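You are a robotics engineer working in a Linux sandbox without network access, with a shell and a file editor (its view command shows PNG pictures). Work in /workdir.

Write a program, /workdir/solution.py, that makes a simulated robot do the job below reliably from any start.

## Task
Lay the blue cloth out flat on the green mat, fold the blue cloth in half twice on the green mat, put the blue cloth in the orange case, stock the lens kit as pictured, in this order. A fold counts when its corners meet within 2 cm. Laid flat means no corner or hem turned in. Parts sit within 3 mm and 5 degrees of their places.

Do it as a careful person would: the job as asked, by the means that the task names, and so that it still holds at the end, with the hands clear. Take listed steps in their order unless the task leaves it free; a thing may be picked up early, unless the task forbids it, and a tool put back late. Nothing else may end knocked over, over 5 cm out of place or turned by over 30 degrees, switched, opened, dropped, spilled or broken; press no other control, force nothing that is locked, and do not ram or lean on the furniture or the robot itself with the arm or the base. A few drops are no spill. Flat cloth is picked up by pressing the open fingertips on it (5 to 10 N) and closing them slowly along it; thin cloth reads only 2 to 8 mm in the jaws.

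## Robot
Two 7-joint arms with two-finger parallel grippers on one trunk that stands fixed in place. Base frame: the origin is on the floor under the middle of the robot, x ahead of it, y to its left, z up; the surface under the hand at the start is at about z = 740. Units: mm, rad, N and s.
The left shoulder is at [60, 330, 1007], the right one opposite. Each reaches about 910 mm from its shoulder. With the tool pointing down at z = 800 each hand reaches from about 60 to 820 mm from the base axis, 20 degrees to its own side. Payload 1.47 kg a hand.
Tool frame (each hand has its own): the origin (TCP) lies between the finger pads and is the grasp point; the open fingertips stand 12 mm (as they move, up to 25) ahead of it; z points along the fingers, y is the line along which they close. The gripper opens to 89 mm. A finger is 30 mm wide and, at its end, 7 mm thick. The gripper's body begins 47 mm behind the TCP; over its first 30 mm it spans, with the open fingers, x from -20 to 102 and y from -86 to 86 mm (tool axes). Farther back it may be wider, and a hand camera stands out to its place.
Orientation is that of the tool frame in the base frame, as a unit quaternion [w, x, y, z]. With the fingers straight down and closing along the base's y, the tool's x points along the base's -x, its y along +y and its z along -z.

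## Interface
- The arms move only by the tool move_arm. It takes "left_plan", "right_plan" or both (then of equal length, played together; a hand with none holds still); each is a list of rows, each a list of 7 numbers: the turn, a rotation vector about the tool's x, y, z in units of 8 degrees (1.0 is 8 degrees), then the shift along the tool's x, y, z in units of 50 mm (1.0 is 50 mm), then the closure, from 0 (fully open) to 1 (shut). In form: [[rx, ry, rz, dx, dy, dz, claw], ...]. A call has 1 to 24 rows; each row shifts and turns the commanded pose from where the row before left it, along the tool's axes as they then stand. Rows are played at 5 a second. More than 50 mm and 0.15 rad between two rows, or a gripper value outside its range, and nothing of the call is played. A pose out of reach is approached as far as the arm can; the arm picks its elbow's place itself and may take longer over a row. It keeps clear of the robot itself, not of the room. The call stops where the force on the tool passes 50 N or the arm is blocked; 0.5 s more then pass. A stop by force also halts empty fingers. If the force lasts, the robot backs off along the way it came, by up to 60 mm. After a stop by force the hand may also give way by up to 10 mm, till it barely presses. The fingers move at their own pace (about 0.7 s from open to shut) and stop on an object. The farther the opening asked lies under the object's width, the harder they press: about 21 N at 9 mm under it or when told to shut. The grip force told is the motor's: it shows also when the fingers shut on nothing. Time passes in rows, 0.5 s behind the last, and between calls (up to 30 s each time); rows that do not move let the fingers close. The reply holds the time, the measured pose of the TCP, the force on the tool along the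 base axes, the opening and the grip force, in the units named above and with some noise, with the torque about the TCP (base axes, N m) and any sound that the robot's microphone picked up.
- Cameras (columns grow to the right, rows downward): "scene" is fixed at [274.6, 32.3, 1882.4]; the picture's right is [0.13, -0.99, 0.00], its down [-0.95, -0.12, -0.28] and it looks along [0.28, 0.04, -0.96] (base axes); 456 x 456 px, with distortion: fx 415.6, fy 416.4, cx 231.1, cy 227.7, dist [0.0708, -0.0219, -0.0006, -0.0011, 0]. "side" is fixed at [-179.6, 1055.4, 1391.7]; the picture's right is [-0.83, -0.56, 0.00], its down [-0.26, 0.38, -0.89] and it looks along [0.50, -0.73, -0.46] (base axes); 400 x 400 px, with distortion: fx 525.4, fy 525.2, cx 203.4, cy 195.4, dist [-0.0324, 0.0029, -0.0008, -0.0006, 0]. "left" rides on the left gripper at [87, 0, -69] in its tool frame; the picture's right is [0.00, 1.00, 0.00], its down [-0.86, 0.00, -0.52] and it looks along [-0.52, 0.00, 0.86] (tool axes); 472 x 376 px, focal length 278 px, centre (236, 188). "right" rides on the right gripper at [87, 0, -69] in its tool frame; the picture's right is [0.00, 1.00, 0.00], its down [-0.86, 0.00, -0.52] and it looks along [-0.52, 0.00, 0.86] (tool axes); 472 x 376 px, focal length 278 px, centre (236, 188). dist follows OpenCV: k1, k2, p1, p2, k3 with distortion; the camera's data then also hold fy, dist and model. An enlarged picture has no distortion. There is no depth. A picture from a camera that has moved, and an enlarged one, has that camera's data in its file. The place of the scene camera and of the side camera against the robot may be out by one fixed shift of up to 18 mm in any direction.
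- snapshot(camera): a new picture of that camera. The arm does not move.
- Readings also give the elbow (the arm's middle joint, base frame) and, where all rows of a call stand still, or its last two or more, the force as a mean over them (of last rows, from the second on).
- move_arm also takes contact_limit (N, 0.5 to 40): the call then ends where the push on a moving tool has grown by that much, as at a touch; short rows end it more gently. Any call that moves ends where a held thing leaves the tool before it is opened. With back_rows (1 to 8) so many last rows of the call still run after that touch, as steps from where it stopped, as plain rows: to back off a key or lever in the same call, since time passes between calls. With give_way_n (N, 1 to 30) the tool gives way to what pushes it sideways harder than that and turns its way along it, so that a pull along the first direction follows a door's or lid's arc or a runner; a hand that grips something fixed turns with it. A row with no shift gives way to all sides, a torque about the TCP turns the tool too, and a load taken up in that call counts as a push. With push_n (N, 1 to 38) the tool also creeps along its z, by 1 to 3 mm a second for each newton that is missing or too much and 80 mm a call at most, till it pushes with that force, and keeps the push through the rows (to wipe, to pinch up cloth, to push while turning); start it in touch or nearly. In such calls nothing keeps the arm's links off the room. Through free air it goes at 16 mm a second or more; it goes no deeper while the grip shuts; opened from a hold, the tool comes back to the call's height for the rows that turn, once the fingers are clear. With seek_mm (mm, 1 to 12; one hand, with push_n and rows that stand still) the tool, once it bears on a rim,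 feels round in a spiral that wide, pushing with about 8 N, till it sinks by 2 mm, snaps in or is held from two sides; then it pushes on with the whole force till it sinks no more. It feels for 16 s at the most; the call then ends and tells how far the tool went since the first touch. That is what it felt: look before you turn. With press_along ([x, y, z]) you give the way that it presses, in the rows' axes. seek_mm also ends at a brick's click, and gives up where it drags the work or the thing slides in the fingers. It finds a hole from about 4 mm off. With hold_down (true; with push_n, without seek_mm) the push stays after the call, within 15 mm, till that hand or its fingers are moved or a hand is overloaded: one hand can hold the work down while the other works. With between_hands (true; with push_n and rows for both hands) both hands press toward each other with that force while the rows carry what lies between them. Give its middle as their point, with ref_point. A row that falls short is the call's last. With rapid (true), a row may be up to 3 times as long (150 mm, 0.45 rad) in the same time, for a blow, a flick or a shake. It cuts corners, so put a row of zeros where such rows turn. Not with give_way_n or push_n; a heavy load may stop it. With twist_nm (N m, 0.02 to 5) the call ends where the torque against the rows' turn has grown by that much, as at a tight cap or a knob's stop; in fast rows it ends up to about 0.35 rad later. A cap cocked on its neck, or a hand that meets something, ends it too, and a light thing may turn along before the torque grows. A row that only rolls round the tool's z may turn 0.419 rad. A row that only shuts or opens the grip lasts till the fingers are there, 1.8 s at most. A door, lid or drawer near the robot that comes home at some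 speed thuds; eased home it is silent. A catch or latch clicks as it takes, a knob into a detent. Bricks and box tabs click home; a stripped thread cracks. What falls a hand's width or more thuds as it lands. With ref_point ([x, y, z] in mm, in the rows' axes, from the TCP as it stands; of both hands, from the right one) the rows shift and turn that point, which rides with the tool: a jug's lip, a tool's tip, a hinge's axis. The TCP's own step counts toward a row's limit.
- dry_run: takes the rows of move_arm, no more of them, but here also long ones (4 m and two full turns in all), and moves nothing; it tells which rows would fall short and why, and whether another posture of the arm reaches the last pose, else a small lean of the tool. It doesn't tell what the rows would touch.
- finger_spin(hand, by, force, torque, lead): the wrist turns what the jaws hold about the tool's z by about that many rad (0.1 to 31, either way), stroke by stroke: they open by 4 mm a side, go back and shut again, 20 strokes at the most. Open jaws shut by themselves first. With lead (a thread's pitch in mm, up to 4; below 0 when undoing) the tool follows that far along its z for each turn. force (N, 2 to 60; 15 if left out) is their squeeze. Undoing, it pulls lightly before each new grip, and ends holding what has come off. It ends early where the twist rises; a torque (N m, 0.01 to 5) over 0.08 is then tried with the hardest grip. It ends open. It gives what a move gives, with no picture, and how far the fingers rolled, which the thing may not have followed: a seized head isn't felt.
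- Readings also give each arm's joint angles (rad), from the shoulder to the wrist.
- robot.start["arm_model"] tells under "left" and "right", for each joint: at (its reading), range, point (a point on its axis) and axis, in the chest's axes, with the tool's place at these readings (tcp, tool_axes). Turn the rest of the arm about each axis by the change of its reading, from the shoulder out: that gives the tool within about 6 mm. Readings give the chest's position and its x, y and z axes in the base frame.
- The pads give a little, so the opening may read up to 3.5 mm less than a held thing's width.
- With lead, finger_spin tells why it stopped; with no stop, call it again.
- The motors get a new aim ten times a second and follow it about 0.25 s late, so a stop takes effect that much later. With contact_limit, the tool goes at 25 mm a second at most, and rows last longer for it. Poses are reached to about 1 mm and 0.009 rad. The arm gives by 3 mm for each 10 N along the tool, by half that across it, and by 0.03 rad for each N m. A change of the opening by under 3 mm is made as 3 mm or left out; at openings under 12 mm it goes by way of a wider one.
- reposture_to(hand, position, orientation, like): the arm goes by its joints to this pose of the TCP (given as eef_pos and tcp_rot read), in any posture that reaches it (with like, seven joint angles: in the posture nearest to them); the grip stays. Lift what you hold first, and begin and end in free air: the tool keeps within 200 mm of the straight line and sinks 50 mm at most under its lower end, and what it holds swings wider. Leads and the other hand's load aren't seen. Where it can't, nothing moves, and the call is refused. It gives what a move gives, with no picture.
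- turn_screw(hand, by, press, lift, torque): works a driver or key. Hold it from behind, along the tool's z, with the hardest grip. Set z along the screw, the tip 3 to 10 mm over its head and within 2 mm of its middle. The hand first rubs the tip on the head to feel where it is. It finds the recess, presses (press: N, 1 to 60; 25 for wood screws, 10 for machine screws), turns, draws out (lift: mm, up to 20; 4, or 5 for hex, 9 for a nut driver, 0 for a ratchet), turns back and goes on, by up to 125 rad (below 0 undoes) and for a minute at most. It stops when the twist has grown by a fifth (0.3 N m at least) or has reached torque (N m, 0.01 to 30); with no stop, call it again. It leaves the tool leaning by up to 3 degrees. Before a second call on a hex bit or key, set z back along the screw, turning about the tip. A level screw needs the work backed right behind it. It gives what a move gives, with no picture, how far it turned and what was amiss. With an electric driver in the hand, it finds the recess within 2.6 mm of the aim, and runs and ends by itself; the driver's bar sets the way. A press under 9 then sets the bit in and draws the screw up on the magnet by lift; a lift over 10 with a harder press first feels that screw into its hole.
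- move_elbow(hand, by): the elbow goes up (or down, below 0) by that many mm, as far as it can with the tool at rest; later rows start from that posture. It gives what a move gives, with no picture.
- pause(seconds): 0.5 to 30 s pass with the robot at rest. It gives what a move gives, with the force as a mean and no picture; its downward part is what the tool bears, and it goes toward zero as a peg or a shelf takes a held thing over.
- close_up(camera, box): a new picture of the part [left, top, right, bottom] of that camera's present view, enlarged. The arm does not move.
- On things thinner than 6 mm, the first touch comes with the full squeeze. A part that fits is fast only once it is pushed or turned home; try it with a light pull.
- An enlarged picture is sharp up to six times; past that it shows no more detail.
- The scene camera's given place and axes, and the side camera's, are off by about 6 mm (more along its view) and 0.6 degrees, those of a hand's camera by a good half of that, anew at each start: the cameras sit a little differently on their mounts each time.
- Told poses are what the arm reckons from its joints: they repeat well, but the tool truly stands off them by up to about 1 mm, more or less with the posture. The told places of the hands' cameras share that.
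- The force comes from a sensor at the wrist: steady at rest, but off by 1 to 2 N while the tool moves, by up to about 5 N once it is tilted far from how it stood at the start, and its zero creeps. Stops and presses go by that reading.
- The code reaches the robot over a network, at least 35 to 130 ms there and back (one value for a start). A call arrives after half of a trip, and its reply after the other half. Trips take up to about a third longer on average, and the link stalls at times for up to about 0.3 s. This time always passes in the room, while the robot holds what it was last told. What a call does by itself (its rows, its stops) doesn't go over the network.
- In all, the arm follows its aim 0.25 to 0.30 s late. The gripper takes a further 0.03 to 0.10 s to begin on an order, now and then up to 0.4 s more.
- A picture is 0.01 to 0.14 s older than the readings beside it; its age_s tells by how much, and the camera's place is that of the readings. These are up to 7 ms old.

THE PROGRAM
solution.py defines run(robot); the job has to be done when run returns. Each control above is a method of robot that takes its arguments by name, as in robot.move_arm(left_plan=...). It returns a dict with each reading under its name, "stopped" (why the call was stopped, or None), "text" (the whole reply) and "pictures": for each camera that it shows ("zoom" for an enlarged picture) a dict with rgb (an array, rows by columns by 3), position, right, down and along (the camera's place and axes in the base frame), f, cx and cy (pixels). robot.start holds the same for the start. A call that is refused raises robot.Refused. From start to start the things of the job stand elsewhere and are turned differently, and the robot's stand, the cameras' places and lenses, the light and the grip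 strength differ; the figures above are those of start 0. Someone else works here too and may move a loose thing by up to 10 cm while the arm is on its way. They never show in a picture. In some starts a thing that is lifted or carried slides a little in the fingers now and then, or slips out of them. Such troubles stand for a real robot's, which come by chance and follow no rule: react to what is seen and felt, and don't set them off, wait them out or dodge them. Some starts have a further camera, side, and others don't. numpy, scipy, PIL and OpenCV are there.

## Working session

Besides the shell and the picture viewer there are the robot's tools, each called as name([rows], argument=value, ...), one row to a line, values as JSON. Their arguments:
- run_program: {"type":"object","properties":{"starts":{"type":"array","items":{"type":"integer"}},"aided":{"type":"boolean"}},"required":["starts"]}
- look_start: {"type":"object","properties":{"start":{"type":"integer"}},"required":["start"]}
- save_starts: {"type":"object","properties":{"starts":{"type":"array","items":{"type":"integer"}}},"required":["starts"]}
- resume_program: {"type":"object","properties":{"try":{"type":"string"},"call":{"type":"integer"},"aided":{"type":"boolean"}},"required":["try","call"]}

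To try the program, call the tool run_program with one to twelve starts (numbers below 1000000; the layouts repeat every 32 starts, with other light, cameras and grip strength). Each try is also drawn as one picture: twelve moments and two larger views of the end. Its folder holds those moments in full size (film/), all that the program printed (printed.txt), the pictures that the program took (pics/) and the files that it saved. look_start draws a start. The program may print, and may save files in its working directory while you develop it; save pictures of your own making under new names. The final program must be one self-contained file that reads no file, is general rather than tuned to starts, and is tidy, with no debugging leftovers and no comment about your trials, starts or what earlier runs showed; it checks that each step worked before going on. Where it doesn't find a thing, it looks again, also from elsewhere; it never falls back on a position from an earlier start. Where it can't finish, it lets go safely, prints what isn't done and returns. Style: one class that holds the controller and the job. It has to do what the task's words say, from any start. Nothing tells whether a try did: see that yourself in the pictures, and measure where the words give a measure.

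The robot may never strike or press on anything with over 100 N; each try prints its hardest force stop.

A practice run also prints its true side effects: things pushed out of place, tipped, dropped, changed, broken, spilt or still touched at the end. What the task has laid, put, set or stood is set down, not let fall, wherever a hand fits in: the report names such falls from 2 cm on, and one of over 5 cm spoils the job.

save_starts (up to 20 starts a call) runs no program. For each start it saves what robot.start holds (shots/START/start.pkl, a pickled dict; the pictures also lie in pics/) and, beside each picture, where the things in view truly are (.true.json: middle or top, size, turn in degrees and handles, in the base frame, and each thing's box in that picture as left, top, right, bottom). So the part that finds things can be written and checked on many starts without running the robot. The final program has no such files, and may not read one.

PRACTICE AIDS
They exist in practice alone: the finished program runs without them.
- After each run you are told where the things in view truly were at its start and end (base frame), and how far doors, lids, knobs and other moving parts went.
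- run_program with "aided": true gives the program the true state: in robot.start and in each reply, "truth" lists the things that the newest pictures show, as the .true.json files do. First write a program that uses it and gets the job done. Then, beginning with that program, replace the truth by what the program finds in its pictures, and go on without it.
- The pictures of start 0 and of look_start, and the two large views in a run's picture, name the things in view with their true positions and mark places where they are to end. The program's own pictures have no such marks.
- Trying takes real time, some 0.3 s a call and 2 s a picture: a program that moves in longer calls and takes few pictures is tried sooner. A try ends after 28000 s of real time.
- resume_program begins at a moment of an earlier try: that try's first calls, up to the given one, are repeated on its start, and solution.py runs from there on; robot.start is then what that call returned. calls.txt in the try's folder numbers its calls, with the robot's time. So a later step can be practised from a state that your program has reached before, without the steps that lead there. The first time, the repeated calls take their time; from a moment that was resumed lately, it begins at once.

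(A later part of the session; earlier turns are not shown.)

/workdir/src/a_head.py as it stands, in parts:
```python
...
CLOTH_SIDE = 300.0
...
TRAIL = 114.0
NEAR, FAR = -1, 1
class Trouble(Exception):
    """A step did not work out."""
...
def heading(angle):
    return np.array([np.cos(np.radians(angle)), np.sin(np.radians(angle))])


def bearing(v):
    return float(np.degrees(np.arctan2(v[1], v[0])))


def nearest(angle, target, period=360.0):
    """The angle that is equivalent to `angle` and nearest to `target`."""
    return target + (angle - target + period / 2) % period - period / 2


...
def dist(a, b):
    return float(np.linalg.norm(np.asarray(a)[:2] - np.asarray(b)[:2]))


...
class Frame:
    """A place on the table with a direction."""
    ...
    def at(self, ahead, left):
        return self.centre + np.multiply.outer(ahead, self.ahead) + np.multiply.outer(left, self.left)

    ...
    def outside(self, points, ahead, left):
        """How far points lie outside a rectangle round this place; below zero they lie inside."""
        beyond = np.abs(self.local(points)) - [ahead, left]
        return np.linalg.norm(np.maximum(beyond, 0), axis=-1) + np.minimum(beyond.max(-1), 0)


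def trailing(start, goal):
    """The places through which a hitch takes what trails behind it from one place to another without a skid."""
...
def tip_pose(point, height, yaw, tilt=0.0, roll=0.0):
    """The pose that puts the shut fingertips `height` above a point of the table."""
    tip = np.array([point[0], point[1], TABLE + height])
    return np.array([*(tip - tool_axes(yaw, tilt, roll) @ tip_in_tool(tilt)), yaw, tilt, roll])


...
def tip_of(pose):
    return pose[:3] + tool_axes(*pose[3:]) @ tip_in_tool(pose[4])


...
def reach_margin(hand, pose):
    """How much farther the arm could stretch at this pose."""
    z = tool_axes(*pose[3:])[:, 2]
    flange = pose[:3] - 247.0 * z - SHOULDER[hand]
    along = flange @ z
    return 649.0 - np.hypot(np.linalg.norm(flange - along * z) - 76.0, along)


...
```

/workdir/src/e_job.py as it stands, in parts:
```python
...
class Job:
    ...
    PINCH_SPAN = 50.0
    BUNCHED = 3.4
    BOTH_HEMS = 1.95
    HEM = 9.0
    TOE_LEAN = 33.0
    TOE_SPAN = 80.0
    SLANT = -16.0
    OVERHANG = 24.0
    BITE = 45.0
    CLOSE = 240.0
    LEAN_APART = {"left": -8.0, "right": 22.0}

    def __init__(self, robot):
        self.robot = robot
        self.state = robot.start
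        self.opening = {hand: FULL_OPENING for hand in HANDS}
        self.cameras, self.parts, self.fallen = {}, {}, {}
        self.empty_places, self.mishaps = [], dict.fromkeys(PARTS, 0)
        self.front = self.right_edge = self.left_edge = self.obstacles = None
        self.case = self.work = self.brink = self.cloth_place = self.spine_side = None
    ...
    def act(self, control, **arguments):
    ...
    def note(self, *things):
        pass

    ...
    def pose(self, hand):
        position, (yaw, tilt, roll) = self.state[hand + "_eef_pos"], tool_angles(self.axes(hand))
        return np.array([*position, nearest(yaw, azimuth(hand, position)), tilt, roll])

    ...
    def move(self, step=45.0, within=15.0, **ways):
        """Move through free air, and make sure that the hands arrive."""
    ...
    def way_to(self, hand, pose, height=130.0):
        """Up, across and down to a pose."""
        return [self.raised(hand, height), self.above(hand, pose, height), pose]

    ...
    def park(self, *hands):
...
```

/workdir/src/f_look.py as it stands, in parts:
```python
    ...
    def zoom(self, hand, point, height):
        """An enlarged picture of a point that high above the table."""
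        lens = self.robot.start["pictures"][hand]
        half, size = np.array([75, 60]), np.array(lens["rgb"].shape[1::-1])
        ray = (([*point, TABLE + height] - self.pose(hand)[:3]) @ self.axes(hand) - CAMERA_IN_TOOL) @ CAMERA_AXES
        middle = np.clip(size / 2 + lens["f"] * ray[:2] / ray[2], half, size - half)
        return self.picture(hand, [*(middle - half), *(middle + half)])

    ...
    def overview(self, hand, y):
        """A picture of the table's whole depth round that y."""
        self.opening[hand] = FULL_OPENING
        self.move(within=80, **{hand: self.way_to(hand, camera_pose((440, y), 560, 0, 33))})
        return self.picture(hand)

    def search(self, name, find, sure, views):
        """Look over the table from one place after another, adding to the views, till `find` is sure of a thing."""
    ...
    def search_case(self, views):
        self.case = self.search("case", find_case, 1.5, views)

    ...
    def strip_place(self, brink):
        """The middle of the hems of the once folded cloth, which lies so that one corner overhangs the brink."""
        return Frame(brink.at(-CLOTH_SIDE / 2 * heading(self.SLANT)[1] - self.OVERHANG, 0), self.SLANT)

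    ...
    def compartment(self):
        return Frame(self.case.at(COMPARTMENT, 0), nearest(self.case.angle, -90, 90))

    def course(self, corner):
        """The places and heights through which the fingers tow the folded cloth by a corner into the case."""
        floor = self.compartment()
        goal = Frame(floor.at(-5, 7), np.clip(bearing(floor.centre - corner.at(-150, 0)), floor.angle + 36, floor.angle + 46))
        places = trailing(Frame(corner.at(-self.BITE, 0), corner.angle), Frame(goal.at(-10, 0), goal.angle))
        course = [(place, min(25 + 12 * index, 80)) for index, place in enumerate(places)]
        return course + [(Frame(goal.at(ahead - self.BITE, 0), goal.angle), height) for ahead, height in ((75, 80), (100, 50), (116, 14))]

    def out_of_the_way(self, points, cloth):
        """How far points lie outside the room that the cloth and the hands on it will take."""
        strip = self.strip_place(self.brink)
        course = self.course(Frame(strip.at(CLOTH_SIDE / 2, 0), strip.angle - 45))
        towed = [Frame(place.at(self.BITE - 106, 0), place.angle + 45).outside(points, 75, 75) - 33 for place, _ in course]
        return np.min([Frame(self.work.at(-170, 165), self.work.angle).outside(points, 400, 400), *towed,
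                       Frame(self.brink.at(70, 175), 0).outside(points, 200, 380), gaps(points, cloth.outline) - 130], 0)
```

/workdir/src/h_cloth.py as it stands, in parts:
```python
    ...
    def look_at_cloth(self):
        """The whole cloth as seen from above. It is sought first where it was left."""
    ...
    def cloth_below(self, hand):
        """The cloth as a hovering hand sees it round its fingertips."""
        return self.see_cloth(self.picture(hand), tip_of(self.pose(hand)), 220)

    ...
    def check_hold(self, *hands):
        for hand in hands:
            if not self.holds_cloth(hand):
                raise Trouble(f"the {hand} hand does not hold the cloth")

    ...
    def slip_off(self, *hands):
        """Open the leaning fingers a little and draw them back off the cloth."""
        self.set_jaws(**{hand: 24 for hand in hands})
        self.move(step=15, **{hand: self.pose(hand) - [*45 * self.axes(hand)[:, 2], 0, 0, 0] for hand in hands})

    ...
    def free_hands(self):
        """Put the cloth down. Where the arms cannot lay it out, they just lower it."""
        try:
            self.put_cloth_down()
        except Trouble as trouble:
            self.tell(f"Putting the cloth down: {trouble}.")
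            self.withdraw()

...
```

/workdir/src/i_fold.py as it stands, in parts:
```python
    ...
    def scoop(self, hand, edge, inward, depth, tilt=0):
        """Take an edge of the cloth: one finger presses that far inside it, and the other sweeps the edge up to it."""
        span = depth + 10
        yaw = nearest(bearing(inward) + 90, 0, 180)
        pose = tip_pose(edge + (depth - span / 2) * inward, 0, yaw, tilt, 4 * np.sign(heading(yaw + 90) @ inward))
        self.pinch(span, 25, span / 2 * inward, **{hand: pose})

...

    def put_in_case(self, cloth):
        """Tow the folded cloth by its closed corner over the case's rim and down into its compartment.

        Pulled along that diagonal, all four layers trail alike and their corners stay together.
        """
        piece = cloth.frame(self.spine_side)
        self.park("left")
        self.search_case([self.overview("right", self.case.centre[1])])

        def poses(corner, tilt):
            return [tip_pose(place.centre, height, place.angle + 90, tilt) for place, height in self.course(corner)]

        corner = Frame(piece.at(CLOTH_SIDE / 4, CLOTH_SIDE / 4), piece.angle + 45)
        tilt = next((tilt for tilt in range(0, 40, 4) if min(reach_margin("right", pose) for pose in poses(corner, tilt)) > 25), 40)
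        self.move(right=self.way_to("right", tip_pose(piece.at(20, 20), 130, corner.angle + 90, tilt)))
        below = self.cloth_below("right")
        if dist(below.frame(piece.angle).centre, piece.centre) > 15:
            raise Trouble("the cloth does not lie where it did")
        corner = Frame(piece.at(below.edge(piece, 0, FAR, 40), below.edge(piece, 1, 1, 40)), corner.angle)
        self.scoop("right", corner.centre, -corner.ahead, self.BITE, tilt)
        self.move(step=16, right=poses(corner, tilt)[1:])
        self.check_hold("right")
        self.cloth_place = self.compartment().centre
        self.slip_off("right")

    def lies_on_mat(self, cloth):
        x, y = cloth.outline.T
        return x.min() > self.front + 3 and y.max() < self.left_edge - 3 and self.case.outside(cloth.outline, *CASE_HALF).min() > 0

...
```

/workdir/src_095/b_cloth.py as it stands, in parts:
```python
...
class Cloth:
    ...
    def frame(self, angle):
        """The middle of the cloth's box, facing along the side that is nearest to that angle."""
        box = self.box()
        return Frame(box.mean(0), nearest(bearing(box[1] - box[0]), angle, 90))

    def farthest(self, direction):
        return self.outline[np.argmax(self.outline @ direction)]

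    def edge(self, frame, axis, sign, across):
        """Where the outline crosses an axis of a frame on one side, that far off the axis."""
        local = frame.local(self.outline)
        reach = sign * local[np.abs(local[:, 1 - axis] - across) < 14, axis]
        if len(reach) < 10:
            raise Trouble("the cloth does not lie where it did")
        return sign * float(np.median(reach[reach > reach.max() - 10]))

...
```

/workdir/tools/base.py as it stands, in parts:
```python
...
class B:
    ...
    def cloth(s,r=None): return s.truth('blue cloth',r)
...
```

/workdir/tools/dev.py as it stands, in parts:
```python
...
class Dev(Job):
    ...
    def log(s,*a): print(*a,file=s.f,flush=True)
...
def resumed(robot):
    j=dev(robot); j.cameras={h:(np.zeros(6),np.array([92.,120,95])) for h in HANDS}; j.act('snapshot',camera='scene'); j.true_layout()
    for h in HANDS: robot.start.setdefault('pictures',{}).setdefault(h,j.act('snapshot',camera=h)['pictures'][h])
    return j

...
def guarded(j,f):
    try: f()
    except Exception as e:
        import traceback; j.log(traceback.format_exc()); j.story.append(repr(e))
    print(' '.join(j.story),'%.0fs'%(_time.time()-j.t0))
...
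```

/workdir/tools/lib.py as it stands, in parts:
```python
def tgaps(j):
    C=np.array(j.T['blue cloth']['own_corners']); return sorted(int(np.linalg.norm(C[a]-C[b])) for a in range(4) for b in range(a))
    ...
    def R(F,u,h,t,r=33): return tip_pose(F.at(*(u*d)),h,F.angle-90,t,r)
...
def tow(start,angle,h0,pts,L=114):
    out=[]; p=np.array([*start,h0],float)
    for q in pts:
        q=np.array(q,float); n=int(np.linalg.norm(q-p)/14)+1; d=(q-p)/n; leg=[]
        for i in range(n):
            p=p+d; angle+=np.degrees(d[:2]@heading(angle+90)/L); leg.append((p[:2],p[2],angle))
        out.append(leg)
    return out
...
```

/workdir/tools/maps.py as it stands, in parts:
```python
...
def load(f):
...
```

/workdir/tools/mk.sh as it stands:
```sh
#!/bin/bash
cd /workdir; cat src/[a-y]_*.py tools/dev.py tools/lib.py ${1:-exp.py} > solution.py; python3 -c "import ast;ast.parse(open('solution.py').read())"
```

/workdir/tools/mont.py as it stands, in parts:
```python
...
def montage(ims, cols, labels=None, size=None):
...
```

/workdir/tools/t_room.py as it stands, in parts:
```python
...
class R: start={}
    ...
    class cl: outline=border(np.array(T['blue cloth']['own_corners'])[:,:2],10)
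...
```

```bash
cd /workdir && grep -n "^15[89] \|^16[0-9] " runs/099_start50/calls.txt | cut -c1-150; ls runs/099_start50 runs/099_start50/pics | head -50; cat src/c_kit.py | head -60; python3 - <<E
import json,glob
for s in (11,18,14,12,13,15):
    f=glob.glob('shots/%d/*scene*.true.json'%s)+glob.glob('shots/%d/pics/*scene*.true.json'%s)
    if not f: print(s,'none'); continue
    T=json.load(open(f[0])); T=T if isinstance(T,list) else T.get('things',T)
    print(s,[ (x['centre'],x['yaw']) for x in T if x['name']=='lens kit case'])
E
```

```text
158:158 386.9 s reposture_to
159:159 390.1 s move_arm
160:160 391.4 s pause
161:161 391.5 s close_up
162:162 394.6 s move_arm
163:163 396.9 s move_arm
164:164 398.0 s pause
165:165 398.2 s snapshot
166:166 402.6 s move_arm
167:167 403.7 s pause
168:168 403.9 s snapshot
169:169 406.4 s move_arm
runs/099_start50:
calls.txt
film
film.png
kept.pkl
log.txt
pics
printed.txt
solution.py
v01_20_survey.jpg
v02_42_look_at_clot.jpg
v03_53_unfurl.jpg
v04_59_look_at_clot.jpg
v05_70_unfurl.jpg
v06_82_unfurl.jpg
v07_95_unfurl.jpg
v08_101_look_at_clot.jpg
v09_110_look_at_clot.jpg
v10_119_look_at_clot.jpg
v11_122_cloth_below.jpg
v12_124_cloth_below.jpg
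v13_139_look_at_clot.jpg
v14_142_cloth_below.jpg
v15_161_look_at_clot.jpg
v16_168_cloth_below.jpg
v17_180_look_at_clot.jpg
v18_276_look_at_clot.jpg

runs/099_start50/pics:
000_left.json
000_left.png
000_right.json
000_right.png
000_scene.json
000_scene.png
000_side.json
000_side.png
006_left.json
006_left.png
011_right.json
011_right.png
016_left.json
016_left.png
021_right.json
021_right.png
025_right.json
025_right.png
029_right.json
029_right.png
031_zoom.json


# ---------------------------------------------------------------------------------- the kit

# Colours against that of the mat: the logarithms of red/green, blue/green and brightness, and their leeway.
GREEN = (0.0, 0.0, -0.1), (0.10, 0.10, 0.6)
BLUE = (-0.19, 0.62, -0.2), (0.2, 0.22, 0.8)
ORANGE = (0.97, -0.38, -0.2), (0.2, 0.28, 0.5)
GREY = (0.29, 0.26, -0.2), (0.1, 0.08, 0.35)
WHITE = (0.32, 0.20, 0.62), (0.08, 0.06, 0.33)
CREAM = (0.33, 0.09, 0.58), (0.08, 0.06, 0.33)
GLASS = (0.15, 0.24, 0.48), (0.08, 0.07, 0.33)
TEAL = (-0.48, 0.23, -0.07), (0.22, 0.10, 0.33)
DARK_TEAL = (-0.5, 0.13, -0.7), (0.28, 0.13, 0.6)
BROWN = (0.48, -0.2, -0.9), (0.25, 0.22, 0.5)
YELLOW = (0.43, -0.8, -0.4), (0.14, 0.38, 0.6)
RED = (1.0, -0.03, -0.9), (0.3, 0.17, 0.5)
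LIT_BROWN = (0.72, -0.12, -0.45), (0.17, 0.17, 0.45)
LIT_YELLOW = (0.47, -0.8, 0.0), (0.1, 0.25, 0.5)
LIT_TEAL = (-0.48, 0.21, -0.2), (0.22, 0.1, 0.5)
LIT_RED = (1.33, 0.14, -0.35), (0.22, 0.12, 0.5)
METAL = (0.32, 0.19, 0.3), (0.1, 0.1, 0.7)
BLACK = (0.24, 0.17, -1.1), (0.14, 0.13, 0.6)

CASE_HALF = (140.0, 100.0)
CASE_FLOOR = 4.0
ON_CLOTH = 10.0
FOAM_TOP = 24.5
FOAM_EDGE = 60.0
COMPARTMENT = -38.5
HOLE_ROW = 98.2
CARRY = 100.0


@dataclass(frozen=True)
class Part:
    """A round part and its hole in the foam. `body` is its colour when it stands, and `flank` when it lies."""
    name: str
    height: float
    radius: float
    top_radius: float
    grip_height: float
    top: tuple
    body: tuple
    flank: tuple
    hole: float
    hole_radius: float


PARTS = (Part("lens fluid bottle", 75.7, 16.0, 9.1, 42.0, WHITE, BROWN, LIT_BROWN, 72.6, 17.0),
         Part("swab tube", 81.5, 13.5, 13.5, 72.0, WHITE, YELLOW, LIT_YELLOW, 33.6, 14.0),
         Part("tissue pot", 45.7, 19.5, 19.5, 41.0, TEAL, DARK_TEAL, LIT_TEAL, -8.2, 20.0),
         Part("pen torch", 63.6, 9.5, 9.3, 55.0, CREAM, RED, LIT_RED, -46.2, 9.9),
         Part("pocket microscope", 48.3, 12.5, 10.1, 42.0, GLASS, BLACK, BLACK, -77.1, 11.4))


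def find_mount(picture):
    """How a hand's camera truly sits, from the outline of the open fingers; None if that does not show."""
    edges = [((15.3, 51.9, 8), (15.3, 51.9, -4)), ((15.3, 47.2, 10.3), (15.3, 50.9, 10.3)),
             ((11, 44.35, 10.45), (-11, 44.35, 10.45)), ((-14.15, 44.35, 6), (-14.15, 44.35, -18))]
11 [([710.0, -193.0, 754.0], -97.0)]
18 [([650.0, -229.0, 754.0], -97.0)]
14 [([649.0, -498.0, 754.0], -98.0)]
12 [([636.0, -338.0, 754.0], -86.0)]
13 [([570.0, -241.0, 754.0], -95.0)]
15 [([663.0, -195.0, 754.0], -85.0)]
```

```bash
cd /workdir && cat > exp.py <<'E'
def run(robot):
    j=resumed(robot)
    def f():
        j.spine_side=-106
        j.opening['right']=89
        below=j.cloth_below('right'); piece=below.frame(j.spine_side); tilt=0
        corner=Frame(piece.at(below.edge(piece,0,FAR,40),below.edge(piece,1,1,40)),piece.angle+45)
        j.scoop('right',corner.centre,-corner.ahead,j.BITE,tilt)
        C=j.course(corner)[1:]
        for a in range(0,len(C),3):
            j.move(step=16,right=[tip_pose(p.centre,h,p.angle+90,tilt) for p,h in C[a:a+3]])
            j.act('close_up',camera='side',box=[60,110,260,310])
            T=np.array(j.T['blue cloth']['own_corners']); tip=tip_of(j.pose('right')); 
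            j.log('## RES',tip.round(),'yaw %.0f'%(j.pose('right')[3]-90),'tail',T.mean(0).round(),'bearing %.0f dist %.0f'%(bearing(tip[:2]-T.mean(0)[:2]),dist(tip,T.mean(0))),tgaps(j)[-1])
    guarded(j,f)
E
tools/mk.sh
```

```text
(no output)
```

resume_program(try="099_start50", call=168, aided=true)

```text
start 50: the program ran to its end; ended at 432 s after 31 calls; force stops 0; side effects: lk cloth is still touched; picture: runs/100_start50/film.png
truly, at the start (base frame, mm): blue cloth middle [661.0, 251.0, 758.0], its own corners [[642.0, 357.0, 741.0], [608.0, 265.0, 741.0], [600.0, 114.0, 741.0], [706.0, 221.0, 741.0]], 28% lying open; green mat top [675.0, 55.0, 740.0], turned 90.0 degrees; orange case top [654.0, -191.0, 744.0], turned 83.0 degrees; lens kit case middle [650.0, -229.0, 754.0], turned -97.0 degrees; lens fluid bottle middle [462.0, 41.0, 778.0], turned 131.0 degrees; swab tube middle [451.0, -264.0, 781.0], turned -85.0 degrees; tissue pot middle [476.0, -160.0, 763.0], turned 125.0 degrees; pen torch middle [399.0, -249.0, 772.0], turned -12.0 degrees; pocket microscope middle [488.0, -347.0, 764.0], turned 83.0 degrees
truly, at the end (base frame, mm): blue cloth middle [637.0, -199.0, 748.0], its own corners [[563.0, -138.0, 756.0], [563.0, -144.0, 752.0], [562.0, -149.0, 770.0], [562.0, -147.0, 769.0]], 25% lying open; green mat top [675.0, 55.0, 740.0], turned 90.0 degrees; orange case top [654.0, -191.0, 744.0], turned 83.0 degrees; lens kit case middle [650.0, -229.0, 754.0], turned -97.0 degrees; lens fluid bottle middle [408.0, -382.0, 778.0], turned 80.0 degrees; swab tube middle [451.0, -264.0, 781.0], turned -85.0 degrees; tissue pot middle [476.0, -160.0, 763.0], turned 125.0 degrees; pen torch middle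 [399.0, -249.0, 772.0], turned -12.0 degrees; pocket microscope middle [488.0, -347.0, 764.0], turned 83.0 degrees; leaflet middle [894.0, -58.0, 873.0], turned -89.0 degrees; guide frame middle [585.0, -670.0, 745.0], turned -94.0 degrees
 142s
```

```bash
cd /workdir && grep RES runs/100_start50/log.txt; cat tools/mont.py; python3 - <<E
import sys,glob; sys.path.insert(0,'tools'); from mont import *
f=sorted(glob.glob('runs/100_start50/pics/*zoom.png')); print(f)
cv2.imwrite('view/a.png',montage([cv2.imread(x) for x in f[-8:]],4,[x[-12:] for x in f[-8:]],(490,490)))
E
```

```text
## RES [510.  63. 802.] yaw -63 tail [413. 175. 743.] bearing -49 dist 148 13
## RES [530.  35. 820.] yaw -61 tail [423. 120. 744.] bearing -39 dist 137 13
## RES [549.   6. 820.] yaw -60 tail [435.  85. 744.] bearing -35 dist 139 14
## RES [568. -22. 820.] yaw -59 tail [449.  53. 744.] bearing -32 dist 140 15
## RES [587. -50. 820.] yaw -58 tail [465.  23. 744.] bearing -31 dist 142 15
## RES [603. -79. 821.] yaw -58 tail [484.  -9. 744.] bearing -30 dist 138 14
## RES [ 622. -109.  819.] yaw -58 tail [498. -31. 744.] bearing -32 dist 146 14
## RES [ 639. -137.  820.] yaw -59 tail [513. -51. 742.] bearing -34 dist 153 14
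## RES [ 653. -169.  820.] yaw -60 tail [526. -82. 742.] bearing -34 dist 154 15
## RES [ 689. -234.  790.] yaw -61 tail [ 562. -144.  767.] bearing -35 dist 156 18
## RES [ 697. -249.  755.] yaw -61 tail [ 562. -144.  762.] bearing -38 dist 170 18
import sys, numpy as np, cv2
def montage(ims, cols, labels=None, size=None):
    out=[]
    h=max(i.shape[0] for i in ims); w=max(i.shape[1] for i in ims)
    if size: w,h=size
    for k,i in enumerate(ims):
        if i.ndim==2: i=cv2.cvtColor(i,cv2.COLOR_GRAY2BGR)
        if size:
            s=min(w/i.shape[1],h/i.shape[0]); i=cv2.resize(i,None,fx=s,fy=s,interpolation=cv2.INTER_AREA if s<1 else cv2.INTER_CUBIC)
        c=np.zeros((h,w,3),np.uint8); c[:min(h,i.shape[0]),:min(w,i.shape[1])]=i[:h,:w]
        if labels: cv2.putText(c,str(labels[k]),(4,16),cv2.FONT_HERSHEY_SIMPLEX,0.5,(0,0,0),3); cv2.putText(c,str(labels[k]),(4,16),cv2.FONT_HERSHEY_SIMPLEX,0.5,(0,255,255),1)
        out.append(c)
    while len(out)%cols: out.append(np.zeros((h,w,3),np.uint8))
    return np.vstack([np.hstack(out[r:r+cols]) for r in range(0,len(out),cols)])
if __name__=='__main__':
    o=sys.argv[1]; cols=int(sys.argv[2]); w=int(sys.argv[3]); fs=sys.argv[4:]
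    ims=[cv2.imread(f) for f in fs]
    h=int(w*ims[0].shape[0]/ims[0].shape[1])
    cv2.imwrite(o,montage(ims,cols,[f.split('/')[-1][:-4] for f in fs],(w,h)))
['runs/100_start50/pics/216_zoom.png', 'runs/100_start50/pics/218_zoom.png', 'runs/100_start50/pics/220_zoom.png', 'runs/100_start50/pics/222_zoom.png', 'runs/100_start50/pics/224_zoom.png', 'runs/100_start50/pics/226_zoom.png', 'runs/100_start50/pics/229_zoom.png', 'runs/100_start50/pics/231_zoom.png', 'runs/100_start50/pics/233_zoom.png', 'runs/100_start50/pics/235_zoom.png', 'runs/100_start50/pics/237_zoom.png']
```

View /workdir/view/a.png

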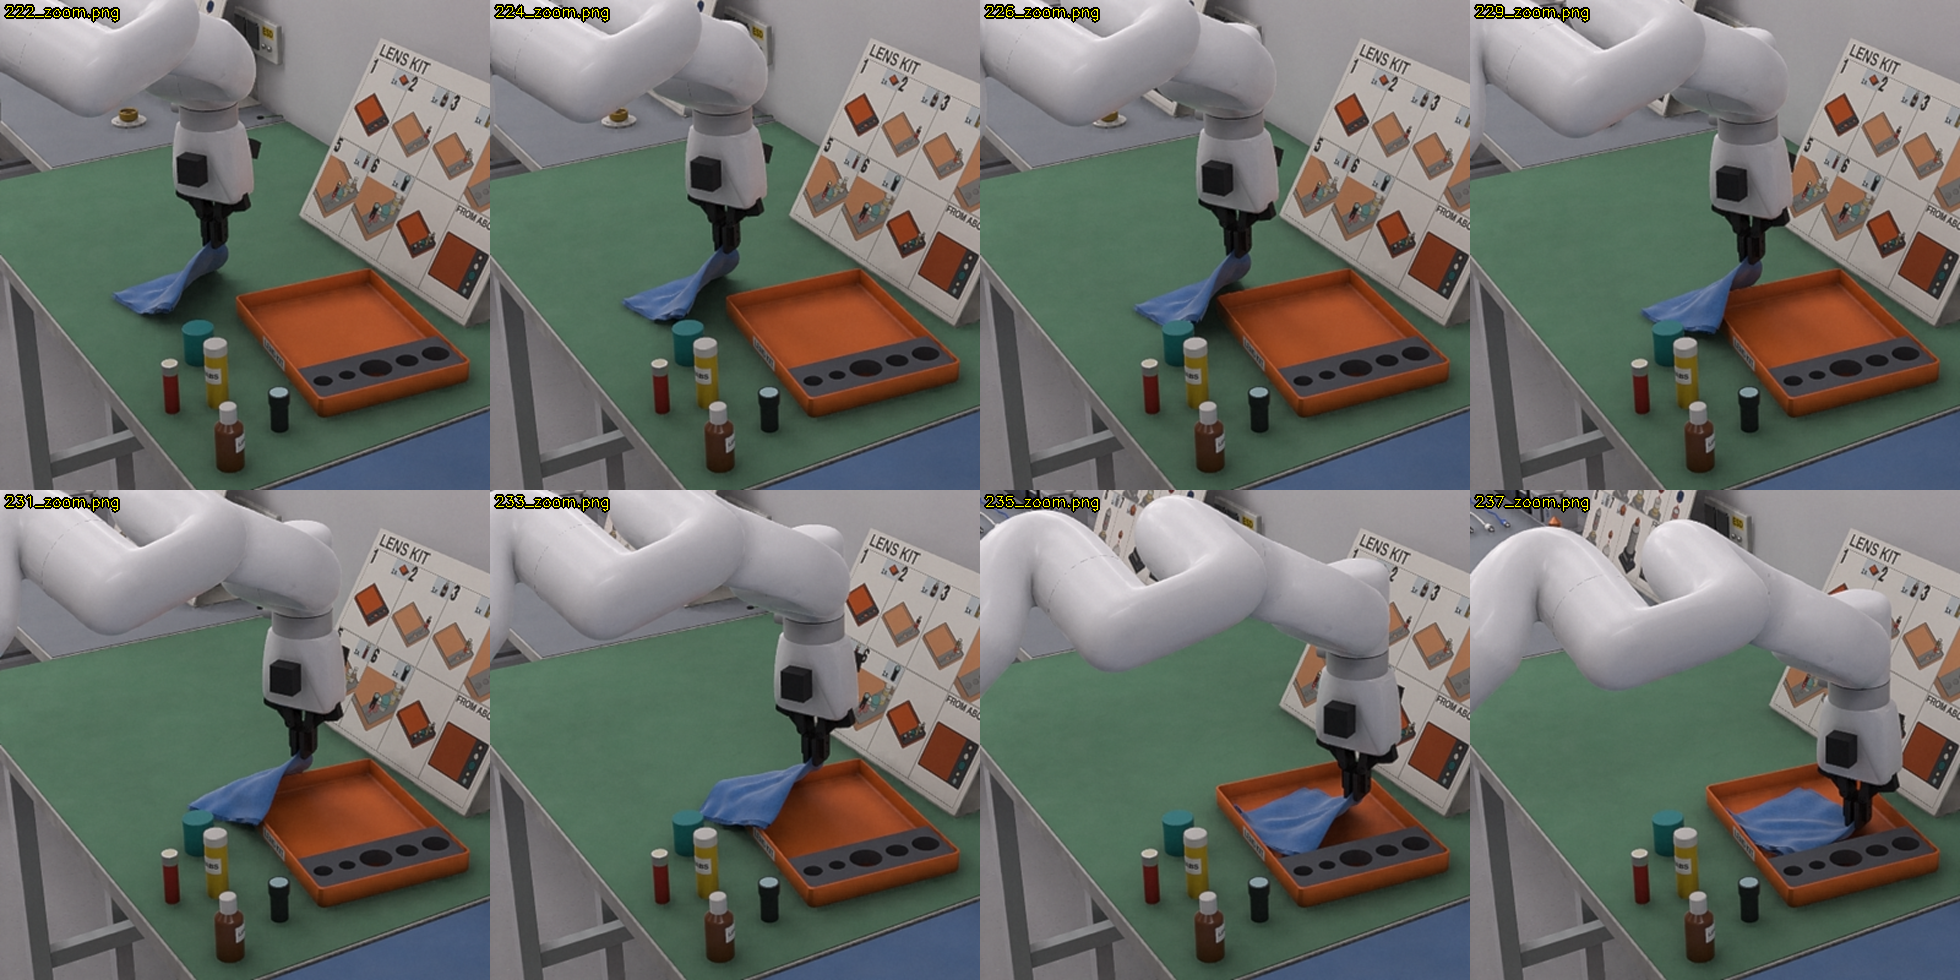

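```bash
cd /workdir && cat > tools/t_tow.py <<'E'
import re,glob,ast,sys,numpy as np
for d in sorted(glob.glob('runs/*_start*')):
    if int(d[5:8])<int(sys.argv[1]): continue
    try: L=open(d+'/log.txt').read().split('\n')
    except: continue
    for i,l in enumerate(L):
        if l!='## put_in_case': continue
        seg=L[i+1:i+30]; R=lambda l:(ast.literal_eval(re.search(r'R(\[.*?\])',l)[1]),float(re.search(r'R\[.*?w([\d.]+)',l)[1]))
        a=[k for k,x in enumerate(seg) if 'move<pinch<scoop' in x]; e=[k for k,x in enumerate(seg) if 'set_jaws<slip_off' in x]
        if not a or not e: continue
        c=[x for x in seg[e[0]:] if 'close_up [[' in x]; lk=[x for x in seg[e[0]:] if 'LOOK' in x]; cs=[x for x in seg[e[0]:] if '## corners' in x]
        if not c: continue
        T=np.array(ast.literal_eval(re.search(r'(\[\[.*\]\])',c[0])[1])); p0,w=R(seg[a[0]]); p1,_=R(seg[e[0]]); pm,_=R(seg[e[0]-2]); v=np.array(p1[:2])-T.mean(0)[:2]
        u=np.array(p1[:2])-p0[:2]
        print(d[5:],'w',w,'tilt',p0[4],'start',p0[3]-90,'mean travel %.0f len %.0f'%(np.degrees(np.arctan2(u[1],u[0])),np.hypot(*u)),'end',p1[3]-90,'tail %.0f'%np.degrees(np.arctan2(v[1],v[0])),'crab %.0f'%(np.degrees(np.arctan2(v[1],v[0]))-p1[3]+90),'d %.0f'%np.hypot(*v),'z',T[:,2].max()-740,re.search(r'gaps \[.*?(\d+)\]',lk[0])[1] if lk else '',cs[0].split('case')[-1] if cs else '')
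E
python3 tools/t_tow.py 78
```

```text
083_start0 w 1.9 tilt 0 start -62 mean travel -56 len 324 end -53 tail -56 crab -3 d 172 z 10 18  [-3.7  3.6]
085_start13 w 2.9 tilt 0 start -62 mean travel -64 len 377 end -55 tail -51 crab 4 d 169 z 8 36  [ 0.8 -6.2]
085_start2 w 2.7 tilt 4 start -62 mean travel -54 len 339 end -53 tail -41 crab 12 d 166 z 25 21  [10.4 -8.6]
089_start3 w 2.3 tilt 0 start -61 mean travel -64 len 447 end -36 tail -30 crab 6 d 173 z 10 12  [ 6.6 -6.2]
093_start17 w 5.3 tilt 0 start -60 mean travel -59 len 410 end -40 tail -18 crab 22 d 160 z 33 11  [ 25.5 -16.2]
093_start20 w 2.8 tilt 0 start -63 mean travel -60 len 306 end -61 tail -55 crab 6 d 164 z 6 16  [8.7 8.2]
093_start21 w 2.4 tilt 16 start -67 mean travel -63 len 385 end -37 tail -23 crab 14 d 167 z 13 13  [12.9 -3.8]
093_start22 w 2.2 tilt 0 start -60 mean travel -65 len 477 end -45 tail -36 crab 9 d 176 z 8 23  [ 0.3 -4.6]
095_start41 w 2.7 tilt 4 start -65 mean travel -53 len 345 end -48 tail -30 crab 18 d 171 z 18 16  [ 10.5 -12.4]
099_start43 w 3.2 tilt 4 start -63 mean travel -54 len 360 end -57 tail -34 crab 23 d 165 z 37 14  [ 16.  -17.1]
099_start45 w 2.9 tilt 0 start -63 mean travel -62 len 381 end -59 tail -59 crab 0 d 175 z 23 34  [-14.2  -0. ]
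099_start46 w 4.9 tilt 0 start -67 mean travel -71 len 627 end -62 tail -51 crab 11 d 172 z 7 10  [ 2.1 -1.9]
099_start50 w 3.1 tilt 0 start -64 mean travel -60 len 391 end -60 tail -36 crab 24 d 159 z 41 15  [ 19.1 -19.9]
```

```bash
cd /workdir && cp -r src src_099 && python3 - <<'E'
import re
p='src/f_look.py'; s=open(p).read()
a=s.index('    def course(self, corner):'); b=s.index('        return np.min([Frame(self.work.at(-170')
s=s[:a]+'''    def course(self, start, crab):
        """The places and heights through which the fingers tow the folded cloth into the case, if it trails that much askew."""
        floor = self.compartment()
        goal = Frame(floor.centre, np.clip(bearing(floor.centre - start.at(-TRAIL, 0)) + crab, floor.angle + 39, floor.angle + 50))
        course = [(place, self.TOW_HEIGHT) for place in trailing(start, Frame(goal.at(75 - self.BITE, 0), goal.angle - crab))[1:]]
        return course + [(Frame(goal.at(ahead - self.BITE, 0), goal.angle), height) for ahead, height in ((100, 50), (116, 14))]

    def out_of_the_way(self, points, cloth):
        """How far points lie outside the room that the cloth and the hands on it will take."""
        strip = self.strip_place(self.brink)
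        start = Frame(strip.at(CLOTH_SIDE / 2, 0) - self.BITE * heading(strip.angle - 45), strip.angle - 45)
        towed = [Frame(place.centre - 61 * heading(place.angle + crab), place.angle + crab + 45).outside(points, 75, 75) - 30
                 for crab in (0, 2 * self.CRAB) for place, _ in self.course(start, crab)[:-2]]
'''+s[b:]
open(p,'w').write(s)
p='src/e_job.py'; s=open(p).read()
s=s.replace("    BITE = 45.0\n","    BITE = 45.0\n    TOW_HEIGHT = 80.0\n    CRAB = 12.0\n")
open(p,'w').write(s)
p='src/i_fold.py'; s=open(p).read()
a=s.index('    def put_in_case(self, cloth):'); b=s.index('    def lies_on_mat')
s=s[:a]+'''    def tow(self, start, tilt):
        """Tow the cloth a first stretch, see how far askew it trails, and steer it into the case accordingly."""
        def follow(course):
            self.move(step=16, right=[tip_pose(place.centre, height, place.angle + 90, tilt) for place, height in course])
            self.check_hold("right")

        stretch = [(place, min(37 + 12 * index, height)) for index, (place, height) in enumerate(self.course(start, self.CRAB)[:8])]
        follow(stretch)
        here = stretch[-1][0]
        tail = self.cloth_below("right").farthest(-heading(here.angle + self.CRAB))
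        crab = np.clip(nearest(bearing(here.centre - tail) - here.angle, 0), -10, 30)
        self.note("krab", crab)
        follow(self.course(here, crab))

    def put_in_case(self, cloth):
        """Tow the folded cloth by its closed corner over the case's rim and down into its compartment.

        Pulled along that diagonal, all four layers trail alike and their corners stay together.
        """
        piece = cloth.frame(self.spine_side)
        self.park("left")
        self.search_case([self.overview("right", self.case.centre[1])])
        corner = Frame(piece.at(CLOTH_SIDE / 4, CLOTH_SIDE / 4), piece.angle + 45)
        course = self.course(Frame(corner.at(-self.BITE, 0), corner.angle), 2 * self.CRAB)
        tilt = next((tilt for tilt in range(0, 40, 4) if all(
            reach_margin("right", tip_pose(place.centre, height, place.angle + 90, tilt)) > 25 for place, height in course)), 40)
        self.move(right=self.way_to("right", tip_pose(piece.at(20, 20), 130, corner.angle + 90, tilt)))
        below = self.cloth_below("right")
        if dist(below.frame(piece.angle).centre, piece.centre) > 15:
            raise Trouble("the cloth does not lie where it did")
        corner = Frame(piece.at(below.edge(piece, 0, FAR, 40), below.edge(piece, 1, 1, 40)), corner.angle)
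        self.scoop("right", corner.centre, -corner.ahead, self.BITE, tilt)
        self.tow(Frame(corner.at(-self.BITE, 0), corner.angle), tilt)
        self.cloth_place = self.compartment().centre
        self.slip_off("right")

'''+s[b:]
open(p,'w').write(s)
E
cat > exp.py <<'E'
def run(robot):
    j=resumed(robot)
    def f():
        j.spine_side=-106
        j.opening['right']=89
        below=j.cloth_below('right'); piece=below.frame(j.spine_side); tilt=round(j.pose('right')[4])
        corner=Frame(piece.at(below.edge(piece,0,FAR,40),below.edge(piece,1,1,40)),piece.angle+45)
        j.scoop('right',corner.centre,-corner.ahead,j.BITE,tilt)
        j.tow(Frame(corner.at(-j.BITE,0),corner.angle),tilt); j.cloth_place=j.compartment().centre
        j.slip_off('right'); j.free_hands(); cl=j.look_at_cloth(); j.story.append('out %.0f'%j.compartment().outside(cl.outline,96,96).max())
    guarded(j,f)
E
tools/mk.sh; cat tools/t_room.py; sed -n 1,259p src/g_parts.py
```

```text
import sys,time; sys.path.insert(0,'/workdir/tools')
from data import *
import layouts
S=source(); globals().update(S); exec(open('/workdir/tools/dev.py').read())
class R: start={}
ims=[]; N=[]
for s in range(32):
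    j=Job(R); j.T=T=layouts.things(s); j.log=lambda *a:None; Dev.true_layout(j)
    k=.36; im=np.full((220,400,3),255,np.uint8)
    P=lambda p:np.round(np.stack([150-np.asarray(p)[...,1]*k,220-(np.asarray(p)[...,0]-280)*k],-1)).astype(np.int32)
    cv2.fillPoly(im,[P(j.mat(0))],(170,220,170))
    for p in P(j.obstacles): cv2.circle(im,tuple(map(int,p)),1,(0,100,255),-1)
    class cl: outline=border(np.array(T['blue cloth']['own_corners'])[:,:2],10)
    st=j.strip_place(j.brink)
    C=j.course(Frame(st.at(150,0),st.angle-45))
    for F,h in C[::4]+C[-1:]: cv2.polylines(im,[P(Frame(F.at(-61,0),F.angle+45).corners(75,75))],True,(255,0,0) if h<40 else (255,160,0))
    cv2.polylines(im,[P(j.work.corners(150,150))],True,(255,0,255)); n=0; worst=99
    for part in sorted(j.parts,key=lambda part:j.out_of_the_way(j.parts[part],cl)):
        p=j.parts[part]; bad=j.out_of_the_way(p,cl)<0; cv2.circle(im,tuple(map(int,P(p))),int(part.radius*k),(0,0,255) if bad else (0,0,0),-1)
        if bad:
            q=j.free_spot(part,cl); j.parts[part]=q; cv2.circle(im,tuple(map(int,P(q))),int(part.radius*k),(0,0,0),1); n+=1; worst=min(worst,j.out_of_the_way(q,cl),gaps(q,j.others(part))-40)
    N.append((n,int(worst)))
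    ims.append(im)
print(N,np.mean([n for n,_ in N]))
out(ims,4,list(range(32)))
    # ------------------------------------------------------------------------------ the parts

    def spread(self, part):
        """How far a part reaches from its middle, as it stands or lies."""
        return np.hypot(part.radius, part.height / 2 * (part in self.fallen))

    def others(self, part):
        """The rims of the parts other than this one."""
        return np.concatenate([circle(point, 0, self.spread(other), 12)[:, :2] for other, point in self.parts.items() if other != part])

    def grip_yaw(self, part, point, tilt):
        """The yaw that leaves the fingers most room round a part."""
        rims = np.vstack([self.others(part), border(self.case.corners(*CASE_HALF), 20)])
        outward = azimuth("right", point)

        def merit(yaw):
            room = Frame(point, yaw).outside(rims, 17 + tilt / 2, part.radius + 26).min()
            reach = reach_margin("right", grip_pose(point, CARRY + part.grip_height, yaw, tilt))
            return min(room, 15) + min(reach, 20) - 0.03 * abs(yaw - outward - (0, 70, -70)[self.mishaps[part] % 3])

        return max(outward + np.arange(-90, 91, 10), key=merit)

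    def hover(self, part, point, yaw, tilt):
        """Bring the right hand to the height at which it carries a part, above a point."""
        pose = within_reach("right", grip_pose(point, CARRY + part.grip_height, yaw, tilt))
        self.move(right=[self.raised("right", tip_of(pose)[2] - TABLE), pose])

    def locate(self, part, tilt):
        """Hover over a part, and find its exact place and whether it has fallen over; tell the yaw to take it with."""
        self.empty_places = []
        for _ in range(8):
            aim = self.parts[part]
            yaw = self.grip_yaw(part, aim, tilt)
            self.opening["right"] = FULL_OPENING
            self.hover(part, aim, yaw, tilt)
            view = self.picture("right")
            point, standing = self.spot(part, False, view, aim, 120)
            level, exact = self.ground(part, False, point), None
            if standing > 0.6 and dist(point, aim) < 45:
                exact = fit_part(self.zoom("right", point, level + part.height), part, point, level)
            place, lying = self.spot(part, True, view, aim, 120) if standing < (1.38 if exact is None else 1.22) else (None, 0)
            self.note(part.name, standing, exact is None, lying, place, point)
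            self.fallen.pop(part, None)
            if lying > (0.78, 0.78, 0.6)[self.mishaps[part] % 3] + 0.12 * (exact is not None or standing > 1.25):
                self.parts[part], self.fallen[part] = place.centre, nearest(place.angle, azimuth("right", aim), 180)
            elif standing > (0.6 if dist(point, aim) < 15 else 0.95):
                self.parts[part] = point if exact is None else exact
            else:
                self.empty_places.append(aim)
                self.search_part(part, [])
                continue
            if dist(self.parts[part], aim) < 15:
                return self.fallen.get(part, yaw)
        raise Trouble(f"the {part.name} is not where it seemed to be")

    def holds(self, part, hand="right"):
        return self.opening[hand] == 0 and -9 < self.width(hand) - 2 * part.radius < 3

    def check_part(self, part, hand="right"):
        if not self.holds(part, hand):
            raise Trouble(f"the {part.name} is not in the fingers")

    def hold_height(self, part, tilt):
        """How high above its support the middle of the pads takes a part."""
        return max(part.radius + 3, 4 + np.abs(heading(tilt)) @ [12, 15]) if part in self.fallen else part.grip_height

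    def grasp(self, hand, part, point, yaw, tilt):
        """Lower a hovering hand round a part and shut it."""
        lying = part in self.fallen
        level = self.ground(part, lying, point)
        self.opening[hand] = 2 * part.radius + 22
        self.move(step=20, **{hand: grip_pose(point, level + (70 if lying else part.height + 25), yaw, tilt)})
        pose = grip_pose(point, level + self.hold_height(part, tilt), yaw, tilt)
        if self.feel(hand, pose, 4):
            if not lying or self.pose(hand)[2] > pose[2] + 1.5 * part.radius:
                raise Trouble(f"the fingers met something at the {part.name}")
            self.move(**{hand: lifted(self.pose(hand), 3)})
        self.set_jaws(**{hand: 0})
        self.check_part(part, hand)

    def pick(self, part, tilt):
        """Take a part with the right hand and lift it; tell the yaw and the tilt with which it is held."""
        yaw, tilt = self.locate(part, tilt), tilt * (part not in self.fallen)
        self.grasp("right", part, self.parts[part], yaw, tilt)
        self.move(step=25, right=lifted(self.pose("right"), CARRY))
        return yaw, tilt

    def bring(self, part, point, yaw, tilt):
        self.move(step=30, right=grip_pose(point, CARRY + part.grip_height, yaw, tilt))
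        self.check_part(part)

    def release(self, part, hand="right"):
        """Open the fingers a little and lift them off a part."""
        self.set_jaws(**{hand: max(2 * part.radius + 14, self.opening[hand])})
        pose = self.pose(hand)
        self.move(step=20, **{hand: lifted(pose, max(TABLE + CARRY + part.grip_height - tip_of(pose)[2] - 12, 0))})

    def set_down(self, part, point, yaw, tilt):
        """Set the held part down on the mat."""
        height = self.hold_height(part, tilt)
        self.bring(part, point, yaw, tilt)
        self.move(step=20, right=grip_pose(point, height + 30, yaw, tilt))
        self.feel("right", grip_pose(point, height - 12, yaw, tilt), 3)
        self.parts[part] = point
        self.release(part)

    def recover(self, part, spot):
        """After a mishap, set a part that is still held down at that spot; else it is to be sought under the hand."""
        self.release(part, "left")
        self.park("left")
        if self.holds(part):
            self.move(step=15, right=lifted(self.pose("right"), max(TABLE + CARRY + part.grip_height - self.pose("right")[2], 0)))
            return self.set_down(part, spot, *self.pose("right")[3:5])
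        if self.opening["right"] == 0:
            self.parts[part] = tip_of(self.pose("right"))[:2]
        self.release(part)

    def free_spot(self, part, cloth):
        """A place on the mat where a part is in nothing's way."""
        spots = grid(self.mat(0).mean(0) - [150, 0], (120, (self.left_edge - self.right_edge) / 2 - 30), (10, 10))
        spots = spots[[reach_margin("right", grip_pose(spot, CARRY + part.grip_height, 0, 0)) > 20 for spot in spots]]
        rooms = [self.out_of_the_way(spots, cloth), gaps(spots, self.others(part)) - 40, gaps(spots, self.obstacles) - 45,
                 self.case.outside(spots, *CASE_HALF) - 45, spots[:, 0] - self.front - 25, spots[:, 1] - self.right_edge - 25]
        return spots[np.argmax(np.min(rooms, 0))]

    def make_room(self, cloth):
        """Set aside the parts that are in the cloth's way."""
        def set_aside(part):
            tilt = self.lean_for("right", azimuth("right", self.parts[part]), self.parts[part], height=CARRY + part.grip_height)[0]
            tilt, spot = self.pick(part, tilt)[1], self.free_spot(part, cloth)
            self.set_down(part, spot, self.grip_yaw(part, spot, tilt), tilt)

        parts = sorted(PARTS, key=lambda part: self.out_of_the_way(self.parts[part], cloth))
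        self.persist("Making room", [part for part in parts if self.out_of_the_way(self.parts[part], cloth) < 0],
                     set_aside, lambda part: self.recover(part, self.free_spot(part, cloth)))
        self.park("right")

    def clearing(self, part):
        """A free place that both hands reach once the cloth is off the mat."""
        x, y = max(self.front + 60, 505), np.clip(self.case.corners(*CASE_HALF)[:, 1].max() + 110, 120, 190)
        return max((np.array([x, y - aside]) for aside in (0, 70, 140, 210)),
                   key=lambda spot: min(gaps(spot, self.others(part)), self.case.outside(spot, *CASE_HALF), 55))

    def lid_lies_ahead(self, part, place):
        """Whether a lying part of one colour has its lid at the far end. The lid's seam shows only from the foot's side."""
        seams = []
        for way, tilt in ((FAR, 35), (NEAR, 0)):
            self.move(left=camera_pose(place.at(-70 * way, 0), 200, place.angle, tilt))
            seams.append(seam_strength(self.zoom("left", place.centre, part.radius), part, place, way))
        self.note(part.name, seams)
        return seams[0] > seams[1]

    def stand_up(self, part):
        """Lay the fallen part that the right hand holds in the clearing, and turn it onto its foot with the left hand."""
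        spot = self.clearing(part)
        self.set_down(part, spot, 0, 0)
        self.park("right")
        self.opening["left"] = FULL_OPENING
        self.move(left=self.way_to("left", camera_pose(spot, 200, 0, 15)))
        view = self.picture("left")
        place, score = find_fallen(view, part, spot, 100)
        if score < 0.7:
            raise Trouble(f"the {part.name} does not lie where it was laid")
        place = Frame(place.centre, nearest(place.angle, 0, 180))
        ahead = self.lid_lies_ahead(part, place) if part.top == TEAL else top_lies_ahead(view, part, place)
        way, tilt = (FAR, -20) if ahead else (NEAR, 60)
        self.note(part.name, place, score, way)
        hold = min(part.grip_height - 3, part.height / 2 + 12)
        point = place.at(way * (hold - part.height / 2), 0)
        self.grasp("left", part, point, place.angle, tilt)
        self.move(step=15, left=[grip_pose(point, hold + 25, place.angle, tilt + turn) for turn in (0, 90 * way)])
        self.feel("left", grip_pose(point, hold - 12, place.angle, tilt + 90 * way), 3)
        self.check_part(part, "left")
        self.parts[part] = point + way * (self.hold_height(part, tilt) - part.radius) * place.ahead
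        del self.fallen[part]
        self.release(part, "left")
        self.park("left")

    def hole(self, part):
        return self.case.at(HOLE_ROW, part.hole)

    def sight_hole(self, part, yaw, tilt):
        """Bring the held part over its hole and find the hole's exact place; tell the yaw to set it in with."""
        for _ in range(4):
            yaw, hole = nearest(self.case.angle + 90, yaw, 180), self.hole(part)
            self.bring(part, hole, yaw, tilt)
            exact = fit_hole(self.zoom("right", hole, FOAM_TOP), part, hole)
            if exact is not None:
                self.case = Frame(self.case.centre + exact - hole, self.case.angle)
                return yaw
            self.move(step=30, right=self.raised("right", 280))
            case, score = find_case(self.picture("right"), self.case.centre, 130)
            if score > 1.2:
                self.case = case
        raise Trouble(f"the hole for the {part.name} is not to be seen")

    def sink(self, part, yaw, tilt):
        """Lower the held part into its hole, tapping round that place where it meets the foam.

        A part that has slid in the fingers lands early in the hole too: a tap beside the hole tells which it was.
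        """
        rings = [radius * heading(angle) for radius, step in ((0, 360), (1.3, 60), (2.5, 30)) for angle in range(0, 360, step)]
        foam, clear = 0.0, FOAM_TOP + 26
        for offset in [rings[0], 8 * self.case.ahead, *rings]:
            floor = grip_pose(self.hole(part) + offset, CASE_FLOOR + part.grip_height, yaw, tilt)
            self.move(step=15, right=[lifted(self.pose("right"), floor[2] + clear - self.pose("right")[2]), lifted(floor, clear)])
            self.feel("right", lifted(floor, -4), 2.5, step=4)
            self.check_part(part)
            level = self.pose("right")[2] - floor[2]
            if level < max(foam - 14, 5):
                return
            foam, clear = max(foam, level), max(foam, level) + (5 if foam else 26)
        raise Trouble(f"the {part.name} does not go into its hole")

    def seat(self, part):
        """Take a part and set it into its hole in the foam; one that has fallen over is stood up first."""
        hole, height = self.hole(part), CARRY + part.grip_height
        for _ in range(3):
            yaw = nearest(self.case.angle + 90, azimuth("right", hole), 180)
            tilt = max(self.lean_for("right", azimuth("right", self.parts[part]), self.parts[part], height=height)[0],
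                       self.lean_for("right", yaw, hole, height=height)[0])
            self.pick(part, tilt)
            if part not in self.fallen:
                break
            self.stand_up(part)
        else:
            raise Trouble(f"the {part.name} does not stay upright")
        self.sink(part, self.sight_hole(part, yaw, tilt), tilt)
        self.parts[part] = self.hole(part)
        self.release(part)
        if not self.is_seated(part, self.zoom("right", self.hole(part), CASE_FLOOR + part.height)):
            raise Trouble(f"the {part.name} does not sit in its hole")

    def is_seated(self, part, view):
        point, score = find_part(view, part, self.hole(part), 20, CASE_FLOOR)
        return score > 0.5 and dist(point, self.hole(part)) < 4.5

    def stock(self, parts=PARTS):
        self.park("left")
        self.persist("Stocking the kit", list(parts), self.seat, lambda part: self.recover(part, self.clearing(part)))

    def persist(self, step, parts, attempt, tidy):
        """Do a step for each of these parts. After a try that does not work, tidy up and come back to that part."""
        for _ in range(len(parts) + 10):
            if not parts:
                return
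            part = parts.pop(0)
            try:
                attempt(part)
            except Trouble as trouble:
                self.tell(f"{step}: {trouble}.")
                parts.insert(0 if self.mishaps[part] % 2 == 0 else len(parts), part)
                self.mishaps[part] += 1
                try:
                    tidy(part)
                except Trouble:
                    self.withdraw()
        if parts:
            raise Trouble(f"{step} did not work for the {' and the '.join(part.name for part in parts)}")
```

resume_program(try="099_start50", call=168, aided=true)

```text
start 50: the program ran to its end; ended at 435 s after 20 calls; force stops 0; side effects: none; picture: runs/101_start50/film.png
truly, at the start (base frame, mm): blue cloth middle [661.0, 251.0, 758.0], its own corners [[642.0, 357.0, 741.0], [608.0, 265.0, 741.0], [600.0, 114.0, 741.0], [706.0, 221.0, 741.0]], 28% lying open; green mat top [675.0, 55.0, 740.0], turned 90.0 degrees; orange case top [654.0, -191.0, 744.0], turned 83.0 degrees; lens kit case middle [650.0, -229.0, 754.0], turned -97.0 degrees; lens fluid bottle middle [462.0, 41.0, 778.0], turned 131.0 degrees; swab tube middle [451.0, -264.0, 781.0], turned -85.0 degrees; tissue pot middle [476.0, -160.0, 763.0], turned 125.0 degrees; pen torch middle [399.0, -249.0, 772.0], turned -12.0 degrees; pocket microscope middle [488.0, -347.0, 764.0], turned 83.0 degrees
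truly, at the end (base frame, mm): blue cloth middle [658.0, -195.0, 748.0], its own corners [[597.0, -118.0, 746.0], [597.0, -123.0, 745.0], [585.0, -129.0, 753.0], [586.0, -125.0, 747.0]], 25% lying open; green mat top [675.0, 55.0, 740.0], turned 90.0 degrees; orange case top [654.0, -191.0, 744.0], turned 83.0 degrees; lens kit case middle [650.0, -229.0, 754.0], turned -97.0 degrees; lens fluid bottle middle [408.0, -382.0, 778.0], turned 80.0 degrees; swab tube middle [451.0, -264.0, 781.0], turned -85.0 degrees; tissue pot middle [476.0, -160.0, 763.0], turned 125.0 degrees; pen torch middle [399.0, -249.0, 772.0], turned -12.0 degrees; pocket microscope middle [488.0, -347.0, 764.0], turned 83.0 degrees
k30 [[17]] out -8 177s
```

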